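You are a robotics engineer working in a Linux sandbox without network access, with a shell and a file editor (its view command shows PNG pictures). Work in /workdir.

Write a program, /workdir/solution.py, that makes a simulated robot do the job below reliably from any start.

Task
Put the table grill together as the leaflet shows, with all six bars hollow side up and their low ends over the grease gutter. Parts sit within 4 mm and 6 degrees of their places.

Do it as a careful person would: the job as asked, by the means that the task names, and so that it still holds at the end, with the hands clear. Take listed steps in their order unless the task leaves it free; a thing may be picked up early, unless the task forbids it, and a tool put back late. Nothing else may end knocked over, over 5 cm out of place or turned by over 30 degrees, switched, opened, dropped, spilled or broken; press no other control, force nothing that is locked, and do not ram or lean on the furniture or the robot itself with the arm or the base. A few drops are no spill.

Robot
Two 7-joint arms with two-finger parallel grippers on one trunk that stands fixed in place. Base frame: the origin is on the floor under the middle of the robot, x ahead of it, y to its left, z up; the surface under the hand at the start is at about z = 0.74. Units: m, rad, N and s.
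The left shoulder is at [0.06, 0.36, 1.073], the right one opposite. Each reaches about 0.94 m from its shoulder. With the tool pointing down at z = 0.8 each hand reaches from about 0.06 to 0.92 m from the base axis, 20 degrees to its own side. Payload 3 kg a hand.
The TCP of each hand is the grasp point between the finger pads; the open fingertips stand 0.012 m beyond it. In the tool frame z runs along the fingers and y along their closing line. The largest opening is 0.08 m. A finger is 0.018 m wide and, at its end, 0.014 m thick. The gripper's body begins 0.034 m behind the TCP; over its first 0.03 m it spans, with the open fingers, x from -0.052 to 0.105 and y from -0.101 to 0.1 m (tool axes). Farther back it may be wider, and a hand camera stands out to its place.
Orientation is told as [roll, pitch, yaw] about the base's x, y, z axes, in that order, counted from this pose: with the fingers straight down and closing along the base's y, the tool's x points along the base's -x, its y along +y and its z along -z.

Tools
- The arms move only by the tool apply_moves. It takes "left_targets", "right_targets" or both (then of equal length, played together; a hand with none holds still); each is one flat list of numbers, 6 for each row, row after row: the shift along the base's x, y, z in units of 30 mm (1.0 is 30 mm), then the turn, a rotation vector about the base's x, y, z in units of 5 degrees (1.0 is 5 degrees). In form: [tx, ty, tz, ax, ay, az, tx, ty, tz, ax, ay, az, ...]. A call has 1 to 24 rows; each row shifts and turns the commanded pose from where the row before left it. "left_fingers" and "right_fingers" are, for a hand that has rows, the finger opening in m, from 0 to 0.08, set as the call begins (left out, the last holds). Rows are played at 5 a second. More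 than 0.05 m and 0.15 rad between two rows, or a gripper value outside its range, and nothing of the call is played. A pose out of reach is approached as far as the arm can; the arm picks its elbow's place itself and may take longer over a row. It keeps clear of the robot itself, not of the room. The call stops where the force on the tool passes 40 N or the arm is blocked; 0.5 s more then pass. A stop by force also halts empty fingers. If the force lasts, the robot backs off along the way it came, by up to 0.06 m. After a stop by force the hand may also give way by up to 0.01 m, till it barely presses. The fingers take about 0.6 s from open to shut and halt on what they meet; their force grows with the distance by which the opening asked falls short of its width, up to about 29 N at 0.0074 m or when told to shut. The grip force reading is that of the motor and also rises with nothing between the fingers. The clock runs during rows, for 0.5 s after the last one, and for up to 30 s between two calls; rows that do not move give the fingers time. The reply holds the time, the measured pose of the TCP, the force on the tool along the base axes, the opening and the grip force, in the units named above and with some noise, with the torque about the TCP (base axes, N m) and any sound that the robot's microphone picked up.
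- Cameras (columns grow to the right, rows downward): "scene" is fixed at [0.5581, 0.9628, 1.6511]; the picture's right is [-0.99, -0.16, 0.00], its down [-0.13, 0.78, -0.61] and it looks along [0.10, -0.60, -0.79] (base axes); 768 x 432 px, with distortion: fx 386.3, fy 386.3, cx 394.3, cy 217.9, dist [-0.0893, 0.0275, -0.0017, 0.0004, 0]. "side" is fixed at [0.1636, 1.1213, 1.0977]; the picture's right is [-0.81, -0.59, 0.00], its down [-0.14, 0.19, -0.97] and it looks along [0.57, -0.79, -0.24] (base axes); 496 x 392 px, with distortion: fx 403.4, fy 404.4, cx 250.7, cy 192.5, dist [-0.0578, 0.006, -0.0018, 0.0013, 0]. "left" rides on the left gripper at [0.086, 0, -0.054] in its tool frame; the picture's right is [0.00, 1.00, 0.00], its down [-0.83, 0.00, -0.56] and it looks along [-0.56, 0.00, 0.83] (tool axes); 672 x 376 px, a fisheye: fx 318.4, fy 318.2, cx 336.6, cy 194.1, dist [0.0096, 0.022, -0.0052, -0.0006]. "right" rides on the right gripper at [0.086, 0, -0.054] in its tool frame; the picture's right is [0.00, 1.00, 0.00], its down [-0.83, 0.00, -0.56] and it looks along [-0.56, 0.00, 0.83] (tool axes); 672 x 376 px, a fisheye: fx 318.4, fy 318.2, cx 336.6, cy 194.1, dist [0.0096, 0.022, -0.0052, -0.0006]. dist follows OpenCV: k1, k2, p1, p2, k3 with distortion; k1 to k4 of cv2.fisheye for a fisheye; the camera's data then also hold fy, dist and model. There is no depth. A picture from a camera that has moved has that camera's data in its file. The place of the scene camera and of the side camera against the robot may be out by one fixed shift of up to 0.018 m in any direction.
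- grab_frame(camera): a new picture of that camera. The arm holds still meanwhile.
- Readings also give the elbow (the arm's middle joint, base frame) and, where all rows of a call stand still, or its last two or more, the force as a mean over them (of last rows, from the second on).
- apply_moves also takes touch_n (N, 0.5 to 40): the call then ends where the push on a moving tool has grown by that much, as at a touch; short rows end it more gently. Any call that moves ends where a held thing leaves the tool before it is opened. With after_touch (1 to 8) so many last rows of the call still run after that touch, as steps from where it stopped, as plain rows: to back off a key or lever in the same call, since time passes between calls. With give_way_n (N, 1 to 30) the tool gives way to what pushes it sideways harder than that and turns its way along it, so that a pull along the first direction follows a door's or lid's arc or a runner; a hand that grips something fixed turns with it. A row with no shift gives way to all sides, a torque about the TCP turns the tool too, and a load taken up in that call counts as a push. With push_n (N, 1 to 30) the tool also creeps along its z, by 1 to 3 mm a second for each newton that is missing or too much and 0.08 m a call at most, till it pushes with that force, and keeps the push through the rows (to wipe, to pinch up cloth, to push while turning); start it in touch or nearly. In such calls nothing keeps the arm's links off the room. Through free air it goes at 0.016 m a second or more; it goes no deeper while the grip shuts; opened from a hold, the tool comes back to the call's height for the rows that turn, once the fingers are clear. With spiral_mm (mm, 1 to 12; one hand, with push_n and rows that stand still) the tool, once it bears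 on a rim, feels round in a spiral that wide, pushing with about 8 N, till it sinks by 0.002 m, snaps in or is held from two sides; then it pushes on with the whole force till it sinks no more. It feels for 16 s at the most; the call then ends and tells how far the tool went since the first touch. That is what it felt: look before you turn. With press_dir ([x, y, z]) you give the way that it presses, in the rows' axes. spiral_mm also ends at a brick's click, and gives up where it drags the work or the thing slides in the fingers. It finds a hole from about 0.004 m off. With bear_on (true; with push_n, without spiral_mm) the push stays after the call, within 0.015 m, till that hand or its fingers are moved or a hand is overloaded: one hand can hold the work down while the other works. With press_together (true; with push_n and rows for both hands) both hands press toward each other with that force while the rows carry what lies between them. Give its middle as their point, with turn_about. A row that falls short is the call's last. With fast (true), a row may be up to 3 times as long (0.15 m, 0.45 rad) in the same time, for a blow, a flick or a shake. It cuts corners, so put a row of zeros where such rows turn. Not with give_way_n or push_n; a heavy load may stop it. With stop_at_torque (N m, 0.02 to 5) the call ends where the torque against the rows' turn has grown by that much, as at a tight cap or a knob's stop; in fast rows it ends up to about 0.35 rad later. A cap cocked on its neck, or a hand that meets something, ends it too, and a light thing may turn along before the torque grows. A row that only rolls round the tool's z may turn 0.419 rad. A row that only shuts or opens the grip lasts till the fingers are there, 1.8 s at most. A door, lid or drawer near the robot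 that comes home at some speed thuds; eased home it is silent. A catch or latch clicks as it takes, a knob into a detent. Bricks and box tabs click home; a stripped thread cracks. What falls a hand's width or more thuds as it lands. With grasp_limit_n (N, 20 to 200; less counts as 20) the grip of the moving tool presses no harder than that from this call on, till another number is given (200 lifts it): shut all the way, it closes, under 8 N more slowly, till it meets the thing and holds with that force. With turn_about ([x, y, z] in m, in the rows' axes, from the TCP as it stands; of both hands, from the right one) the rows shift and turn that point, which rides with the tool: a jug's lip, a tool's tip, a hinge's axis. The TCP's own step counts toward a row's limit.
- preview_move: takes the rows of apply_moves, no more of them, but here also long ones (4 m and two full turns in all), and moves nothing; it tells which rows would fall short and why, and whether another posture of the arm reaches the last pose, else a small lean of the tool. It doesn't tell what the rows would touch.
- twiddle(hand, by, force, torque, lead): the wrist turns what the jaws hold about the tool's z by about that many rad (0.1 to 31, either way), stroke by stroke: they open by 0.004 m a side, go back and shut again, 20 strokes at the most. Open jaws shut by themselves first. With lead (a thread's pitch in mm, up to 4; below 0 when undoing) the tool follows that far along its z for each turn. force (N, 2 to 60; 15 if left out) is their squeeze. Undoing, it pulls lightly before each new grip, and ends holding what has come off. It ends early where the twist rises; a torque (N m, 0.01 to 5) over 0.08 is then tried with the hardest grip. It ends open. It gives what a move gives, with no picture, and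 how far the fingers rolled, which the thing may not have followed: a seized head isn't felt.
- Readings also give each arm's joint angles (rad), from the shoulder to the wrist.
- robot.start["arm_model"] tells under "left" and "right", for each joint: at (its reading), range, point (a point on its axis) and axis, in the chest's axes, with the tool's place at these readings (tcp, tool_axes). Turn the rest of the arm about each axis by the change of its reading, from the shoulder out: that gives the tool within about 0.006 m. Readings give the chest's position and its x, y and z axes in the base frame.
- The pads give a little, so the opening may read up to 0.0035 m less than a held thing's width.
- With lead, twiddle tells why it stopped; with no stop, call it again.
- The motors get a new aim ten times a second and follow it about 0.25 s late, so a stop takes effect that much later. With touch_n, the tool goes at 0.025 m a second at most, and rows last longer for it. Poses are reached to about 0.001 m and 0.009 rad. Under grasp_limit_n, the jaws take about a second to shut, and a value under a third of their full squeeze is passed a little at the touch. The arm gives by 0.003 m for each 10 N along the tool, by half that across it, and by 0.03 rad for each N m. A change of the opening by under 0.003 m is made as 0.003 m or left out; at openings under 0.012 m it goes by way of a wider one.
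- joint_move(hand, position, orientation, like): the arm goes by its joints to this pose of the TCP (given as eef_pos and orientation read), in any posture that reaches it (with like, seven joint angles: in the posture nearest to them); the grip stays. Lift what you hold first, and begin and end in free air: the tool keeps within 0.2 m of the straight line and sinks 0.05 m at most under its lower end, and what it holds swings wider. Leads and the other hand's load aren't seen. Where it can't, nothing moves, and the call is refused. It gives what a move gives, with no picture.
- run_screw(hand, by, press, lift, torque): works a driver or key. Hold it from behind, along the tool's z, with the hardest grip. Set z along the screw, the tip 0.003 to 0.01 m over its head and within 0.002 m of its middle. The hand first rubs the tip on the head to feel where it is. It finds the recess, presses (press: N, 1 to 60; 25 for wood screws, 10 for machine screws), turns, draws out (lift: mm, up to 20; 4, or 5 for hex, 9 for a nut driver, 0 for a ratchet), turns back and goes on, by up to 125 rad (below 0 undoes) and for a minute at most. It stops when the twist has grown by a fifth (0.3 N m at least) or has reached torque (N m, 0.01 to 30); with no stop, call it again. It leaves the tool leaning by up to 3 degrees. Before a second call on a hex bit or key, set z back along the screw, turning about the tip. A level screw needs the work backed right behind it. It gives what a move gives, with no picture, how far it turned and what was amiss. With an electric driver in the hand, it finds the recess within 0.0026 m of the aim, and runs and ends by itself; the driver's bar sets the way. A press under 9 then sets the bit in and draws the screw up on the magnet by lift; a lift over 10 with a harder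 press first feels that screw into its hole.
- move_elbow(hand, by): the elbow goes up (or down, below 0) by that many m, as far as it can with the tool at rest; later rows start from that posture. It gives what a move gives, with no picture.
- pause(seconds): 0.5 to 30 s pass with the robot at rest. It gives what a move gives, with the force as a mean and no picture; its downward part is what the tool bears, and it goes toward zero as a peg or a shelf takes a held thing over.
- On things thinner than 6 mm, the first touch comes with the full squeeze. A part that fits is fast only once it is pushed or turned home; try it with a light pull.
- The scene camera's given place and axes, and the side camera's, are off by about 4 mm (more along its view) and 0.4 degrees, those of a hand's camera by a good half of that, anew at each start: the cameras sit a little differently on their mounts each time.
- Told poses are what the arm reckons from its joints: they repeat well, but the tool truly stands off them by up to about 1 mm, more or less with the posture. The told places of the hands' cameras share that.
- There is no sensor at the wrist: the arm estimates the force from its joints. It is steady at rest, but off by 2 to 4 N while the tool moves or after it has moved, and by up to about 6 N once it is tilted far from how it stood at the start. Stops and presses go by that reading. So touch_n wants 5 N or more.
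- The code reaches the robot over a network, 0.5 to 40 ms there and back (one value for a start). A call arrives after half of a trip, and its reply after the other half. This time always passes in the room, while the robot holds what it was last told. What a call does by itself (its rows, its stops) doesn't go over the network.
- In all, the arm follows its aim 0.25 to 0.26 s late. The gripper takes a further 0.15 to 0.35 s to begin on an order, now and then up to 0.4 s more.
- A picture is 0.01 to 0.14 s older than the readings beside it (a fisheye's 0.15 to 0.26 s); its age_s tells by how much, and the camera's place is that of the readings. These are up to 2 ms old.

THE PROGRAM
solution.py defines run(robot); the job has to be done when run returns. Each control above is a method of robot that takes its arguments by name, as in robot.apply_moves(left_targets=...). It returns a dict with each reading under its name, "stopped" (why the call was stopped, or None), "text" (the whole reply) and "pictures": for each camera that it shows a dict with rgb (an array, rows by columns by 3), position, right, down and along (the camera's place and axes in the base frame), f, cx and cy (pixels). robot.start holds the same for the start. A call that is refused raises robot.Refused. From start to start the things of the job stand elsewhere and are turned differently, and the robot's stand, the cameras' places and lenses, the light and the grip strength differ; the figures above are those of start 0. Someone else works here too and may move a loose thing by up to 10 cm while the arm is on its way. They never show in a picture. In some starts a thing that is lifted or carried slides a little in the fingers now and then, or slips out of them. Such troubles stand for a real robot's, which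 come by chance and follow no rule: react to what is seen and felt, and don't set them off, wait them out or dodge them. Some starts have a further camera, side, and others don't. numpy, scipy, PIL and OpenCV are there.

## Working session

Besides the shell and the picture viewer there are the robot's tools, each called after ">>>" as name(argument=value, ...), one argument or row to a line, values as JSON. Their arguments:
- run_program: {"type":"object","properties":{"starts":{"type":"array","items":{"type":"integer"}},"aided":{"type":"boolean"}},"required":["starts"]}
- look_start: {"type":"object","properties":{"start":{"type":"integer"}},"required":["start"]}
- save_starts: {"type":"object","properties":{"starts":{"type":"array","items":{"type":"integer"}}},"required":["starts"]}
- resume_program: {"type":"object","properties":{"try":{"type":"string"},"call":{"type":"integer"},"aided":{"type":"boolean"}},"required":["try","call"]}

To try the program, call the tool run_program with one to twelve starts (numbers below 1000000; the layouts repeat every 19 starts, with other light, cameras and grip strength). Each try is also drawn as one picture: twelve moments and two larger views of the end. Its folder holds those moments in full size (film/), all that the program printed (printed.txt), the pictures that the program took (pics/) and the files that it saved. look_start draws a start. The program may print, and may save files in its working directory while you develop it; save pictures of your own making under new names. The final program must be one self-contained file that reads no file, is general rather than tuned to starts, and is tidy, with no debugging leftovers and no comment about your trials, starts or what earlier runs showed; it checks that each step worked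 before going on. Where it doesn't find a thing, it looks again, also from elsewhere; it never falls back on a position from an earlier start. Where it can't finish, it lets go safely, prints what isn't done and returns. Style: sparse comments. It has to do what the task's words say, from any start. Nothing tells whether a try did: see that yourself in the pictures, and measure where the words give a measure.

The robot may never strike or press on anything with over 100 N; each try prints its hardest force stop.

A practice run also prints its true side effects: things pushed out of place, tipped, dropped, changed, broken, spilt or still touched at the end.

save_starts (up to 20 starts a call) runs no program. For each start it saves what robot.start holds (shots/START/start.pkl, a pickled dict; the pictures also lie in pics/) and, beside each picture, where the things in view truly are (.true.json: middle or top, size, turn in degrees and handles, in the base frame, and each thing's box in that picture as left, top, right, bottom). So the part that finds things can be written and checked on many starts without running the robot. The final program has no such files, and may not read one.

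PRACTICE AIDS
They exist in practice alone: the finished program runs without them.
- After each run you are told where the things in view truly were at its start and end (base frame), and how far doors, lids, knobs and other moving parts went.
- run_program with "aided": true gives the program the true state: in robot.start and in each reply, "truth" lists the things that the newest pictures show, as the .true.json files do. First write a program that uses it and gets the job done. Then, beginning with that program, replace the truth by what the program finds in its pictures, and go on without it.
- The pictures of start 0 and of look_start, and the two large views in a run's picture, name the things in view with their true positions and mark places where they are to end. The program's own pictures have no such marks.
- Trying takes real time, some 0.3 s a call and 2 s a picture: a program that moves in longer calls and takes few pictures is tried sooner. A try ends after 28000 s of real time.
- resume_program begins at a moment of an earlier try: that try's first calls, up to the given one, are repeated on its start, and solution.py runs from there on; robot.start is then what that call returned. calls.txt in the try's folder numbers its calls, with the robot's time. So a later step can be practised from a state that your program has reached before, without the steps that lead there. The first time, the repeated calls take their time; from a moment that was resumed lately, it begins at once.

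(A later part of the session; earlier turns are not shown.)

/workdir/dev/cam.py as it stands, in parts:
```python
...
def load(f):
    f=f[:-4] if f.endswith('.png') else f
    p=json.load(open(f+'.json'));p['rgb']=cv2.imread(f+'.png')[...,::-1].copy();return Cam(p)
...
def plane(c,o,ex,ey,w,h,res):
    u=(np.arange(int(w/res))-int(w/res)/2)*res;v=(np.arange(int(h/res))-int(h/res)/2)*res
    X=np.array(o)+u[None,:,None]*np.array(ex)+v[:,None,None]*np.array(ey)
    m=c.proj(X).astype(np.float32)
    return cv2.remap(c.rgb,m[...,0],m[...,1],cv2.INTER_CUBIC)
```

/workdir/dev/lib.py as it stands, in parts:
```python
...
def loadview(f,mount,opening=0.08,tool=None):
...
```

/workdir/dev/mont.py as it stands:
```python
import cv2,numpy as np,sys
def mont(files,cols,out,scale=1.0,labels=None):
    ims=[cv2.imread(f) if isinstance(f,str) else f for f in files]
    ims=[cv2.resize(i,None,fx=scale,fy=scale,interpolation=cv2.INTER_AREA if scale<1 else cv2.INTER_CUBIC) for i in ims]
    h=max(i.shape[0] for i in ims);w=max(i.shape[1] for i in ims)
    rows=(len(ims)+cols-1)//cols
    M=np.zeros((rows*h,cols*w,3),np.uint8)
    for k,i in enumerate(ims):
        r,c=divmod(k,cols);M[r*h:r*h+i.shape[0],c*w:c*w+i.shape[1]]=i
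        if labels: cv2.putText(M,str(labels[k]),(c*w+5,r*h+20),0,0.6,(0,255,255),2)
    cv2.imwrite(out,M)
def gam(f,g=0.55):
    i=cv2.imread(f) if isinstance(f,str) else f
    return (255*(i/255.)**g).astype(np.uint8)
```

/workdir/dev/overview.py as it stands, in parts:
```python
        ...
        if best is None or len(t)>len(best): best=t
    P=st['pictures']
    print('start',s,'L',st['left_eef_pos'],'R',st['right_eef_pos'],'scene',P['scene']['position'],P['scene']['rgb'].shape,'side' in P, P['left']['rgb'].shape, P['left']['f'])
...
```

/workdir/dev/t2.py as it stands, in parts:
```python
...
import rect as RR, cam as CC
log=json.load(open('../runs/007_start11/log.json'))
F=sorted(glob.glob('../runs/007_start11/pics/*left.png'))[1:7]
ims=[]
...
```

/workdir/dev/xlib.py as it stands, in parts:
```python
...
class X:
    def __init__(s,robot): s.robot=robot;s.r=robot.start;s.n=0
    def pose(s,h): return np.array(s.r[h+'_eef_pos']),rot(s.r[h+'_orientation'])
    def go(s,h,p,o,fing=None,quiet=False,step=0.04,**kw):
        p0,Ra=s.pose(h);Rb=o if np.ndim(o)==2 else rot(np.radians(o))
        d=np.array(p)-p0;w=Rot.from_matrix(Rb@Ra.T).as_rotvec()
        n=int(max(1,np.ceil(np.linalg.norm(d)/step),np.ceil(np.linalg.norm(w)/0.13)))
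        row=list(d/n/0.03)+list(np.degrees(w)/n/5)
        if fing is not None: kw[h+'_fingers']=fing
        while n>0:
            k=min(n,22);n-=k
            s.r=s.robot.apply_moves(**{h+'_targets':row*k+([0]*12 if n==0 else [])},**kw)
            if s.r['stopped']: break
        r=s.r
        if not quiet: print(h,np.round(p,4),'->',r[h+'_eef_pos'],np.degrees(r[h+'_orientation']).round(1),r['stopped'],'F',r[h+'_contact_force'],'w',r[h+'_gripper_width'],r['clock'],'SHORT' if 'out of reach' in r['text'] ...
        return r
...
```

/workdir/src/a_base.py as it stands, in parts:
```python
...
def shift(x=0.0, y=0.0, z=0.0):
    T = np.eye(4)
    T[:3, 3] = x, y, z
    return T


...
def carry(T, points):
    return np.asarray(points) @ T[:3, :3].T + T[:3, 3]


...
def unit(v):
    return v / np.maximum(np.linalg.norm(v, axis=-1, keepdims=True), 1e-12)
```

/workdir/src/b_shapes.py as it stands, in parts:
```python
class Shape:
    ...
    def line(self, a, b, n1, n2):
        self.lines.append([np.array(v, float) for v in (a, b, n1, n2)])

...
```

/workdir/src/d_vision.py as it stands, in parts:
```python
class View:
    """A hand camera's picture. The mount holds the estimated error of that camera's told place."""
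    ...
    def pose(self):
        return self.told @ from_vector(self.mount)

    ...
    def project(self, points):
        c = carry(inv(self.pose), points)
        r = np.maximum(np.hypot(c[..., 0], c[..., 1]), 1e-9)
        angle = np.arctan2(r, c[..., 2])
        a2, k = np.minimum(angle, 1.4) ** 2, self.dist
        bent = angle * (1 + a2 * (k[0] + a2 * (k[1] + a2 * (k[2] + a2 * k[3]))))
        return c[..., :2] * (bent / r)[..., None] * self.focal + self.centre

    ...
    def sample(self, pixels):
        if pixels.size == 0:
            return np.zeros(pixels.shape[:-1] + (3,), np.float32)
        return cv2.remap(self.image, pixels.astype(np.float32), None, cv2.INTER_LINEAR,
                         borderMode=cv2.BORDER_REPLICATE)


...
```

View /workdir/dev/m1.png

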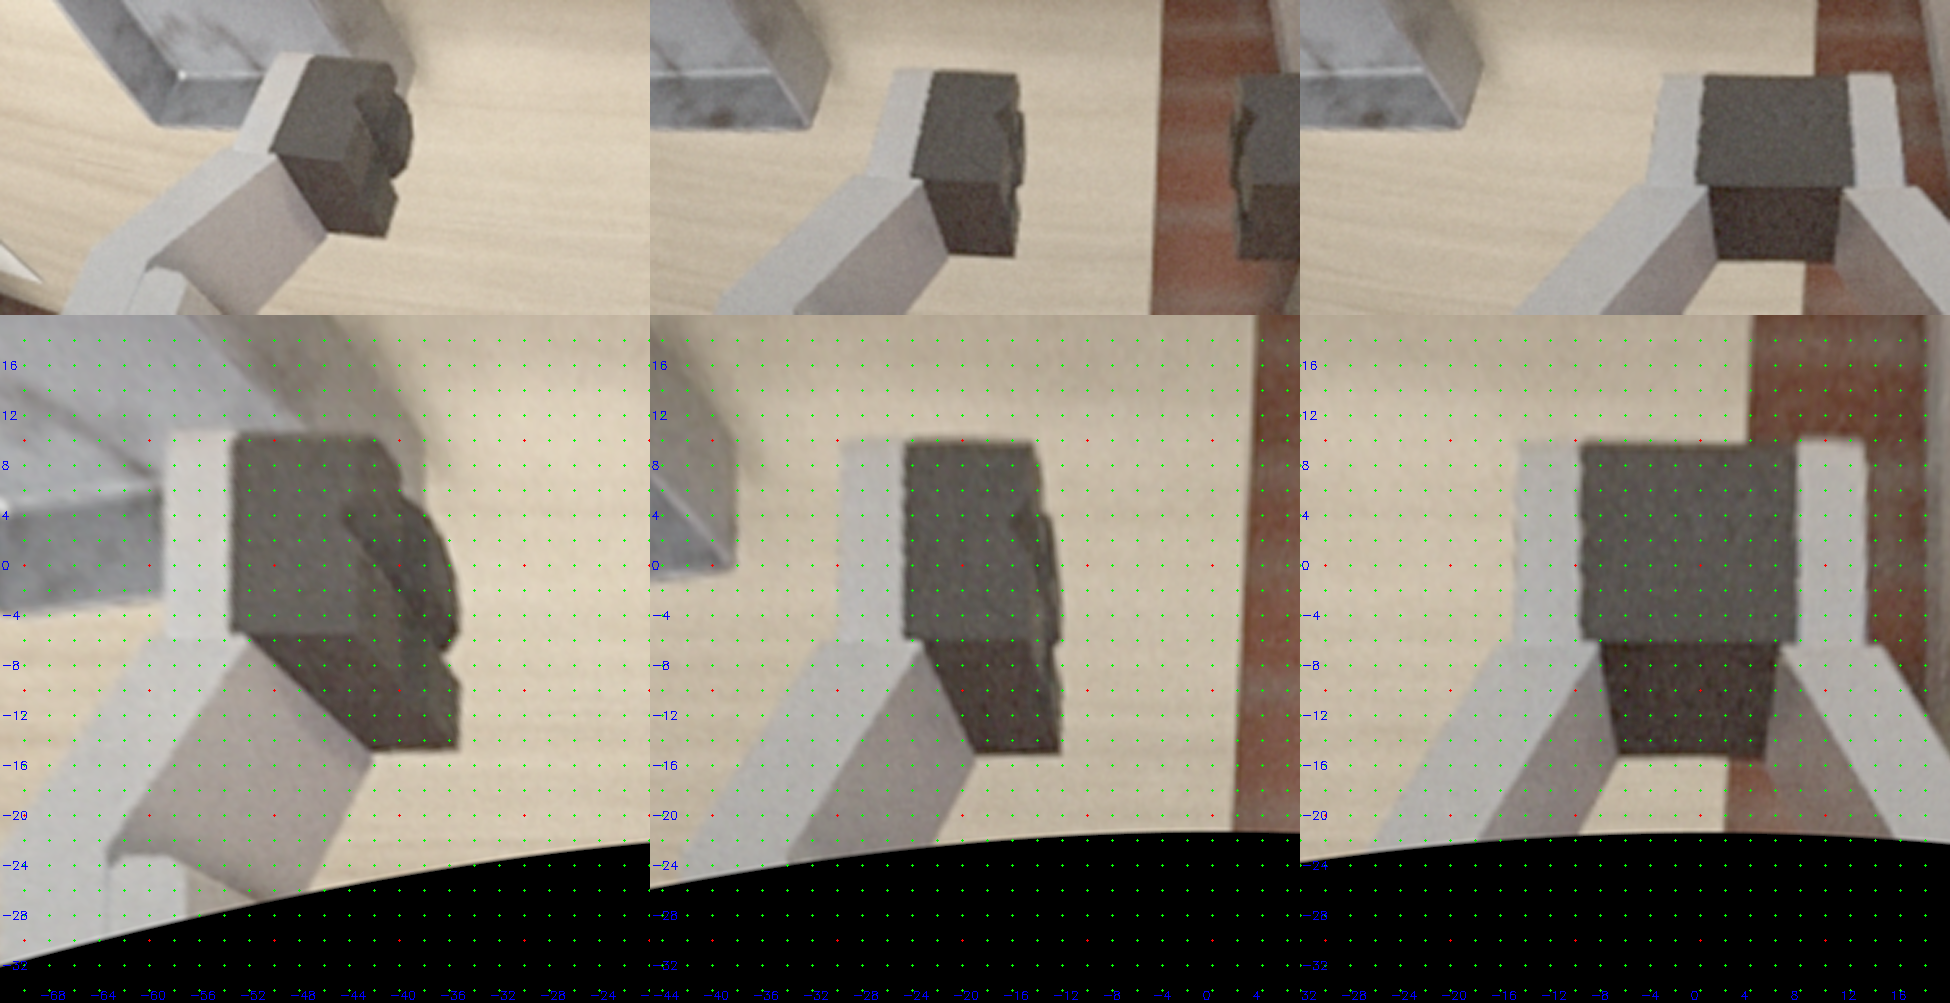

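```bash
cd /workdir/dev; cat > t3.py <<'E'
from lib import *
from scipy.optimize import least_squares
def lines(P,gap):
    front,tip,rear,bound,outer,back,b2=P;L=[]
    for s in (-1,1):
        g=gap
        L+=[((front,s*(g+2),tip),(front,s*(g+bound-1.5),tip)),((front,s*(g+bound),rear+1.5),(front,s*(g+bound),tip-1.5)),
            ((front,s*(g+outer),rear+1.5),(front,s*(g+outer),tip-1.5)),((front,s*(g+3),rear),(front,s*(g+bound-1.5),rear)),
            ((back,s*(g+2),rear),(back,s*(g+bound-2),rear)),((back+2,s*(g+b2),rear),(front-2,s*(g+b2),rear))]
    L=np.array(L)*MM;t=np.linspace(0,1,8)[None,:,None]
    return (L[:,:1]*(1-t)+L[:,1:]*t).reshape(-1,3),np.repeat(unit(L[:,1]-L[:,0]),8,0)
def tool(pos,ori):
    T=shift(*pos);T[:3,:3]=Rotation.from_euler('xyz',ori).as_matrix()@DOWNWARD[:3,:3];return T
G=[]
for d in sorted(glob.glob('../shots/*/start.pkl')):
    st=pickle.load(open(d,'rb'))
    for h in ('left','right'):
        v=View(st['pictures'][h],tool(st[h+'_eef_pos'],st[h+'_orientation']),0.08,np.zeros(6));v.gap=st[h+'_gripper_width']*500;v.name=d.split('/')[2]+h;G.append([v])
log=json.load(open('../runs/007_start11/log.json'));m=np.zeros(6);g=[]
for f,l in list(zip(sorted(glob.glob('../runs/007_start11/pics/*left.png'))[1:],log))[:5]:
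    v=loadview(f,m,l['w'],tool(l['pos'],l['ori']));v.gap=l['w']*500;g.append(v)
G.append(g)
def prof(v,P,R):
    X,T=lines(P,v.gap);X=carry(v.tool,X);T=T@v.tool[:3,:3].T;p=v.project(X);a=unit(v.project(X+1e-5*T)-p);n=a[:,::-1]*(1,-1)
    o=np.arange(-R,R+.1,.5);I=v.sample(p[:,None]+o[:,None]*n[:,None]);s=np.linalg.norm(gaussian_filter1d(I,1,axis=1,order=1),axis=2)*2
    lv=gaussian_filter1d(np.linalg.norm(I,axis=2),3,axis=1)
    return X,p,n,o,s,s/(lv+40)
P=np.array([9,11,-5,10,15,-9,9.5])
for g in G:
    v=g[0];X,p,n,o,s,c=prof(v,P,22)
    J=np.stack([((v.project(X-1e-5*v.pose[:3,i])-p)*n).sum(1)/1e-5 for i in range(3)],1)
    D=np.stack(np.meshgrid(np.arange(-5,5.1,.33),np.arange(-5,5.1,.33),np.arange(-9,9.1,.5)),-1).reshape(-1,3)*MM
    k=np.clip(np.round((D@J.T+22)*2).astype(int),0,len(o)-1);sc=np.sqrt(np.minimum(gaussian_filter1d(c,1,axis=1),0.3))[np.arange(len(X)),k].mean(1)
    v.mount[:3]=D[sc.argmax()]
for R in (3,2.5,2,2,1.5,1.5):
    A=[];B=[];W=[];N=7+6*len(G)
    for j,g in enumerate(G):
        for v in g:
            X,p,n,o,s,c=prof(v,P,R);k=np.clip(s.argmax(1),1,len(o)-2);r=np.arange(len(k));a,b,cc=s[r,k-1],s[r,k],s[r,k+1]
            d=o[k]+0.5*np.clip(0.5*(a-cc)/np.minimum(a-2*b+cc,-1e-6),-.5,.5);w=np.clip((c[r,k]-0.02)/0.1,0,1)*(b>=a)*(b>=cc)
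            J=np.zeros((len(k),N))
            for i in range(7):
                Q=P.copy();Q[i]+=0.01;J[:,i]=((v.project(carry(v.tool,lines(Q,v.gap)[0]))-p)*n).sum(1)/0.01
            for i in range(6):
                v.mount[i]+=1e-5;J[:,7+6*j+i]=((v.project(X)-p)*n).sum(1)/1e-5;v.mount[i]-=1e-5
            A.append(J);B.append(d);W.append(w)
    A=np.vstack(A);B=np.concatenate(B);W=np.concatenate(W)
    pri=np.r_[[0.1]*7,np.tile([1/.0013,1/.0013,1/.0025]+[1/0.002]*3,len(G))];pr=np.r_[[0]*7,-np.concatenate([g[0].mount for g in G])];x=np.zeros(N)
    for it in range(5):
        r=B-A@x;w=W/(1+(r/0.7)**2)
        x=np.linalg.solve(A.T@(A*w[:,None])+np.diag(pri**2),A.T@(w*B)+pri**2*pr)
    P+=x[:7]
    for j,g in enumerate(G): g[0].mount+=x[7+6*j:13+6*j]
    print(P.round(2),np.median(np.abs(r[W>.3])).round(3))
M=np.array([g[0].mount for g in G]);print('mean',M.mean(0)/MM,'\nsd',M.std(0)/MM)
for g in G:
    if g[0].name in('4left','10left','4right','10right','11left') or len(g)>1: print(g[0].name,(g[0].mount/MM).round(2))
ims=[]
for v in [G[i][0] for i in (0,3,9,14,21,30)]+[G[-1][3],G[-1][4]]:
    im=cv2.resize(gam(np.clip(v.image[...,::-1],0,255).astype(np.uint8))[260:360,160:520],None,fx=2.6,fy=2.6,interpolation=cv2.INTER_CUBIC)
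    for p in v.project(carry(v.tool,lines(P,v.gap)[0])): cv2.circle(im,tuple(int(round(a)) for a in (p-(160,260)+0.5)*2.6-0.5),1,(0,255,0),-1)
    ims.append(im)
mont(ims,2,'m1.png')
E
python3 t3.py
```

```text
[ 8.78 10.26 -4.87  9.36 14.26 -8.65  8.34] 0.222
[ 8.99 10.06 -5.02  9.23 14.12 -8.41  8.19] 0.209
[ 9.01 10.05 -5.03  9.22 14.1  -8.39  8.18] 0.207
[ 9.01 10.05 -5.03  9.22 14.1  -8.39  8.18] 0.205
[ 9.01 10.06 -5.02  9.22 14.11 -8.39  8.18] 0.194
[ 9.01 10.06 -5.02  9.22 14.11 -8.39  8.18] 0.195
mean [ 2.68444445e-01  3.35073969e-04 -2.56708017e-03  4.16000656e-02
 -1.52674599e-02 -4.65622462e-01] 
sd [1.53219839 1.3345086  2.89510108 0.36445539 0.83622859 1.41625908]
10left [ 1.74  0.12 -3.67  0.09  1.13  0.98]
10right [-1.59  0.56 -3.43 -0.5  -0.12  1.49]
11left [-1.43  0.08  2.21  0.21 -1.93 -2.62]
4left [ 0.76 -0.86 -1.68  0.1  -0.36 -1.69]
4right [ 1.71 -1.89 -0.95  0.4   0.09 -1.28]
006_left [ 0.81  1.74  6.15 -0.58 -2.19 -5.3 ]
```

View /workdir/dev/m1.png

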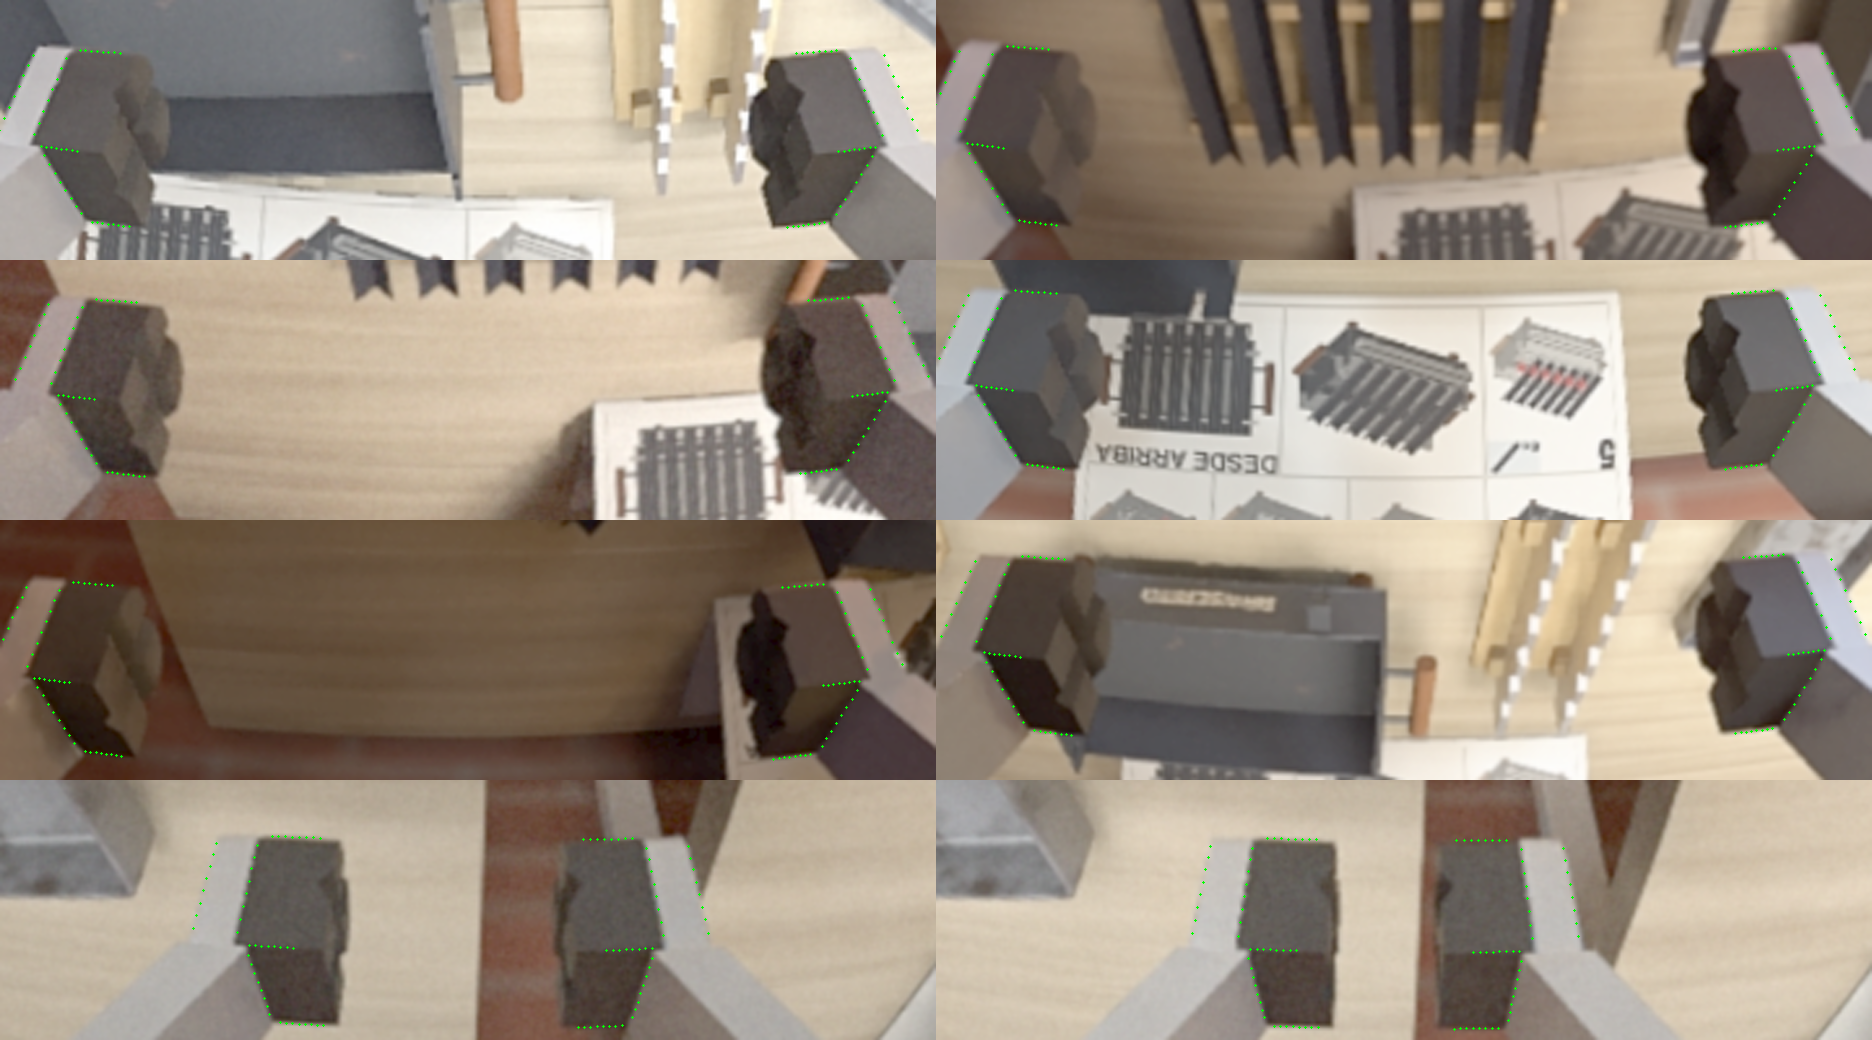

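```bash
cd /workdir/dev; cat > t4.py <<'E'
from cam import *
import glob
F=sorted(glob.glob('../runs/002_start0/pics/*left.png'))[2:]
y=np.radians(-94);ex=np.array([np.cos(y),np.sin(y),0]);b=np.array([-np.sin(y),np.cos(y),0])
ey=-(np.cos(np.radians(30))*np.array([0,0,1])+np.sin(np.radians(30))*b)
o=np.array([1.088,0.243,0.87])+ex*0.133+ey*0.083
ims=[plane(load(f),o,ex,ey,0.16,0.13,0.000125).astype(np.float32) for f in F]
ref=cv2.cvtColor(ims[-1],cv2.COLOR_RGB2GRAY);acc=[]
for i in ims:
    H=np.eye(3,dtype=np.float32)
    _,H=cv2.findTransformECC(ref,cv2.cvtColor(i,cv2.COLOR_RGB2GRAY),H,cv2.MOTION_HOMOGRAPHY,(3,200,1e-6),None,15)
    acc.append(cv2.warpPerspective(i,H,i.shape[1::-1],flags=cv2.INTER_CUBIC|cv2.WARP_INVERSE_MAP))
m=np.mean(acc,0);m=m+1.5*(m-cv2.GaussianBlur(m,(0,0),6))
m=(255*np.clip(m/230,0,1)**0.55).astype(np.uint8)[...,::-1].copy()
for x in range(0,1280,100): cv2.putText(m,str(x),(x,12),0,0.4,(0,0,255),1);cv2.line(m,(x,0),(x,20),(0,0,255))
for yy in range(0,1040,20):
    cv2.line(m,(0,yy),(8 if yy%100 else 25,yy),(0,0,255))
    if yy%100==0: cv2.putText(m,str(yy),(25,yy+4),0,0.4,(0,0,255),1)
cv2.imwrite('m1.png',m)
E
python3 t4.py
```

```text
(no output)
```

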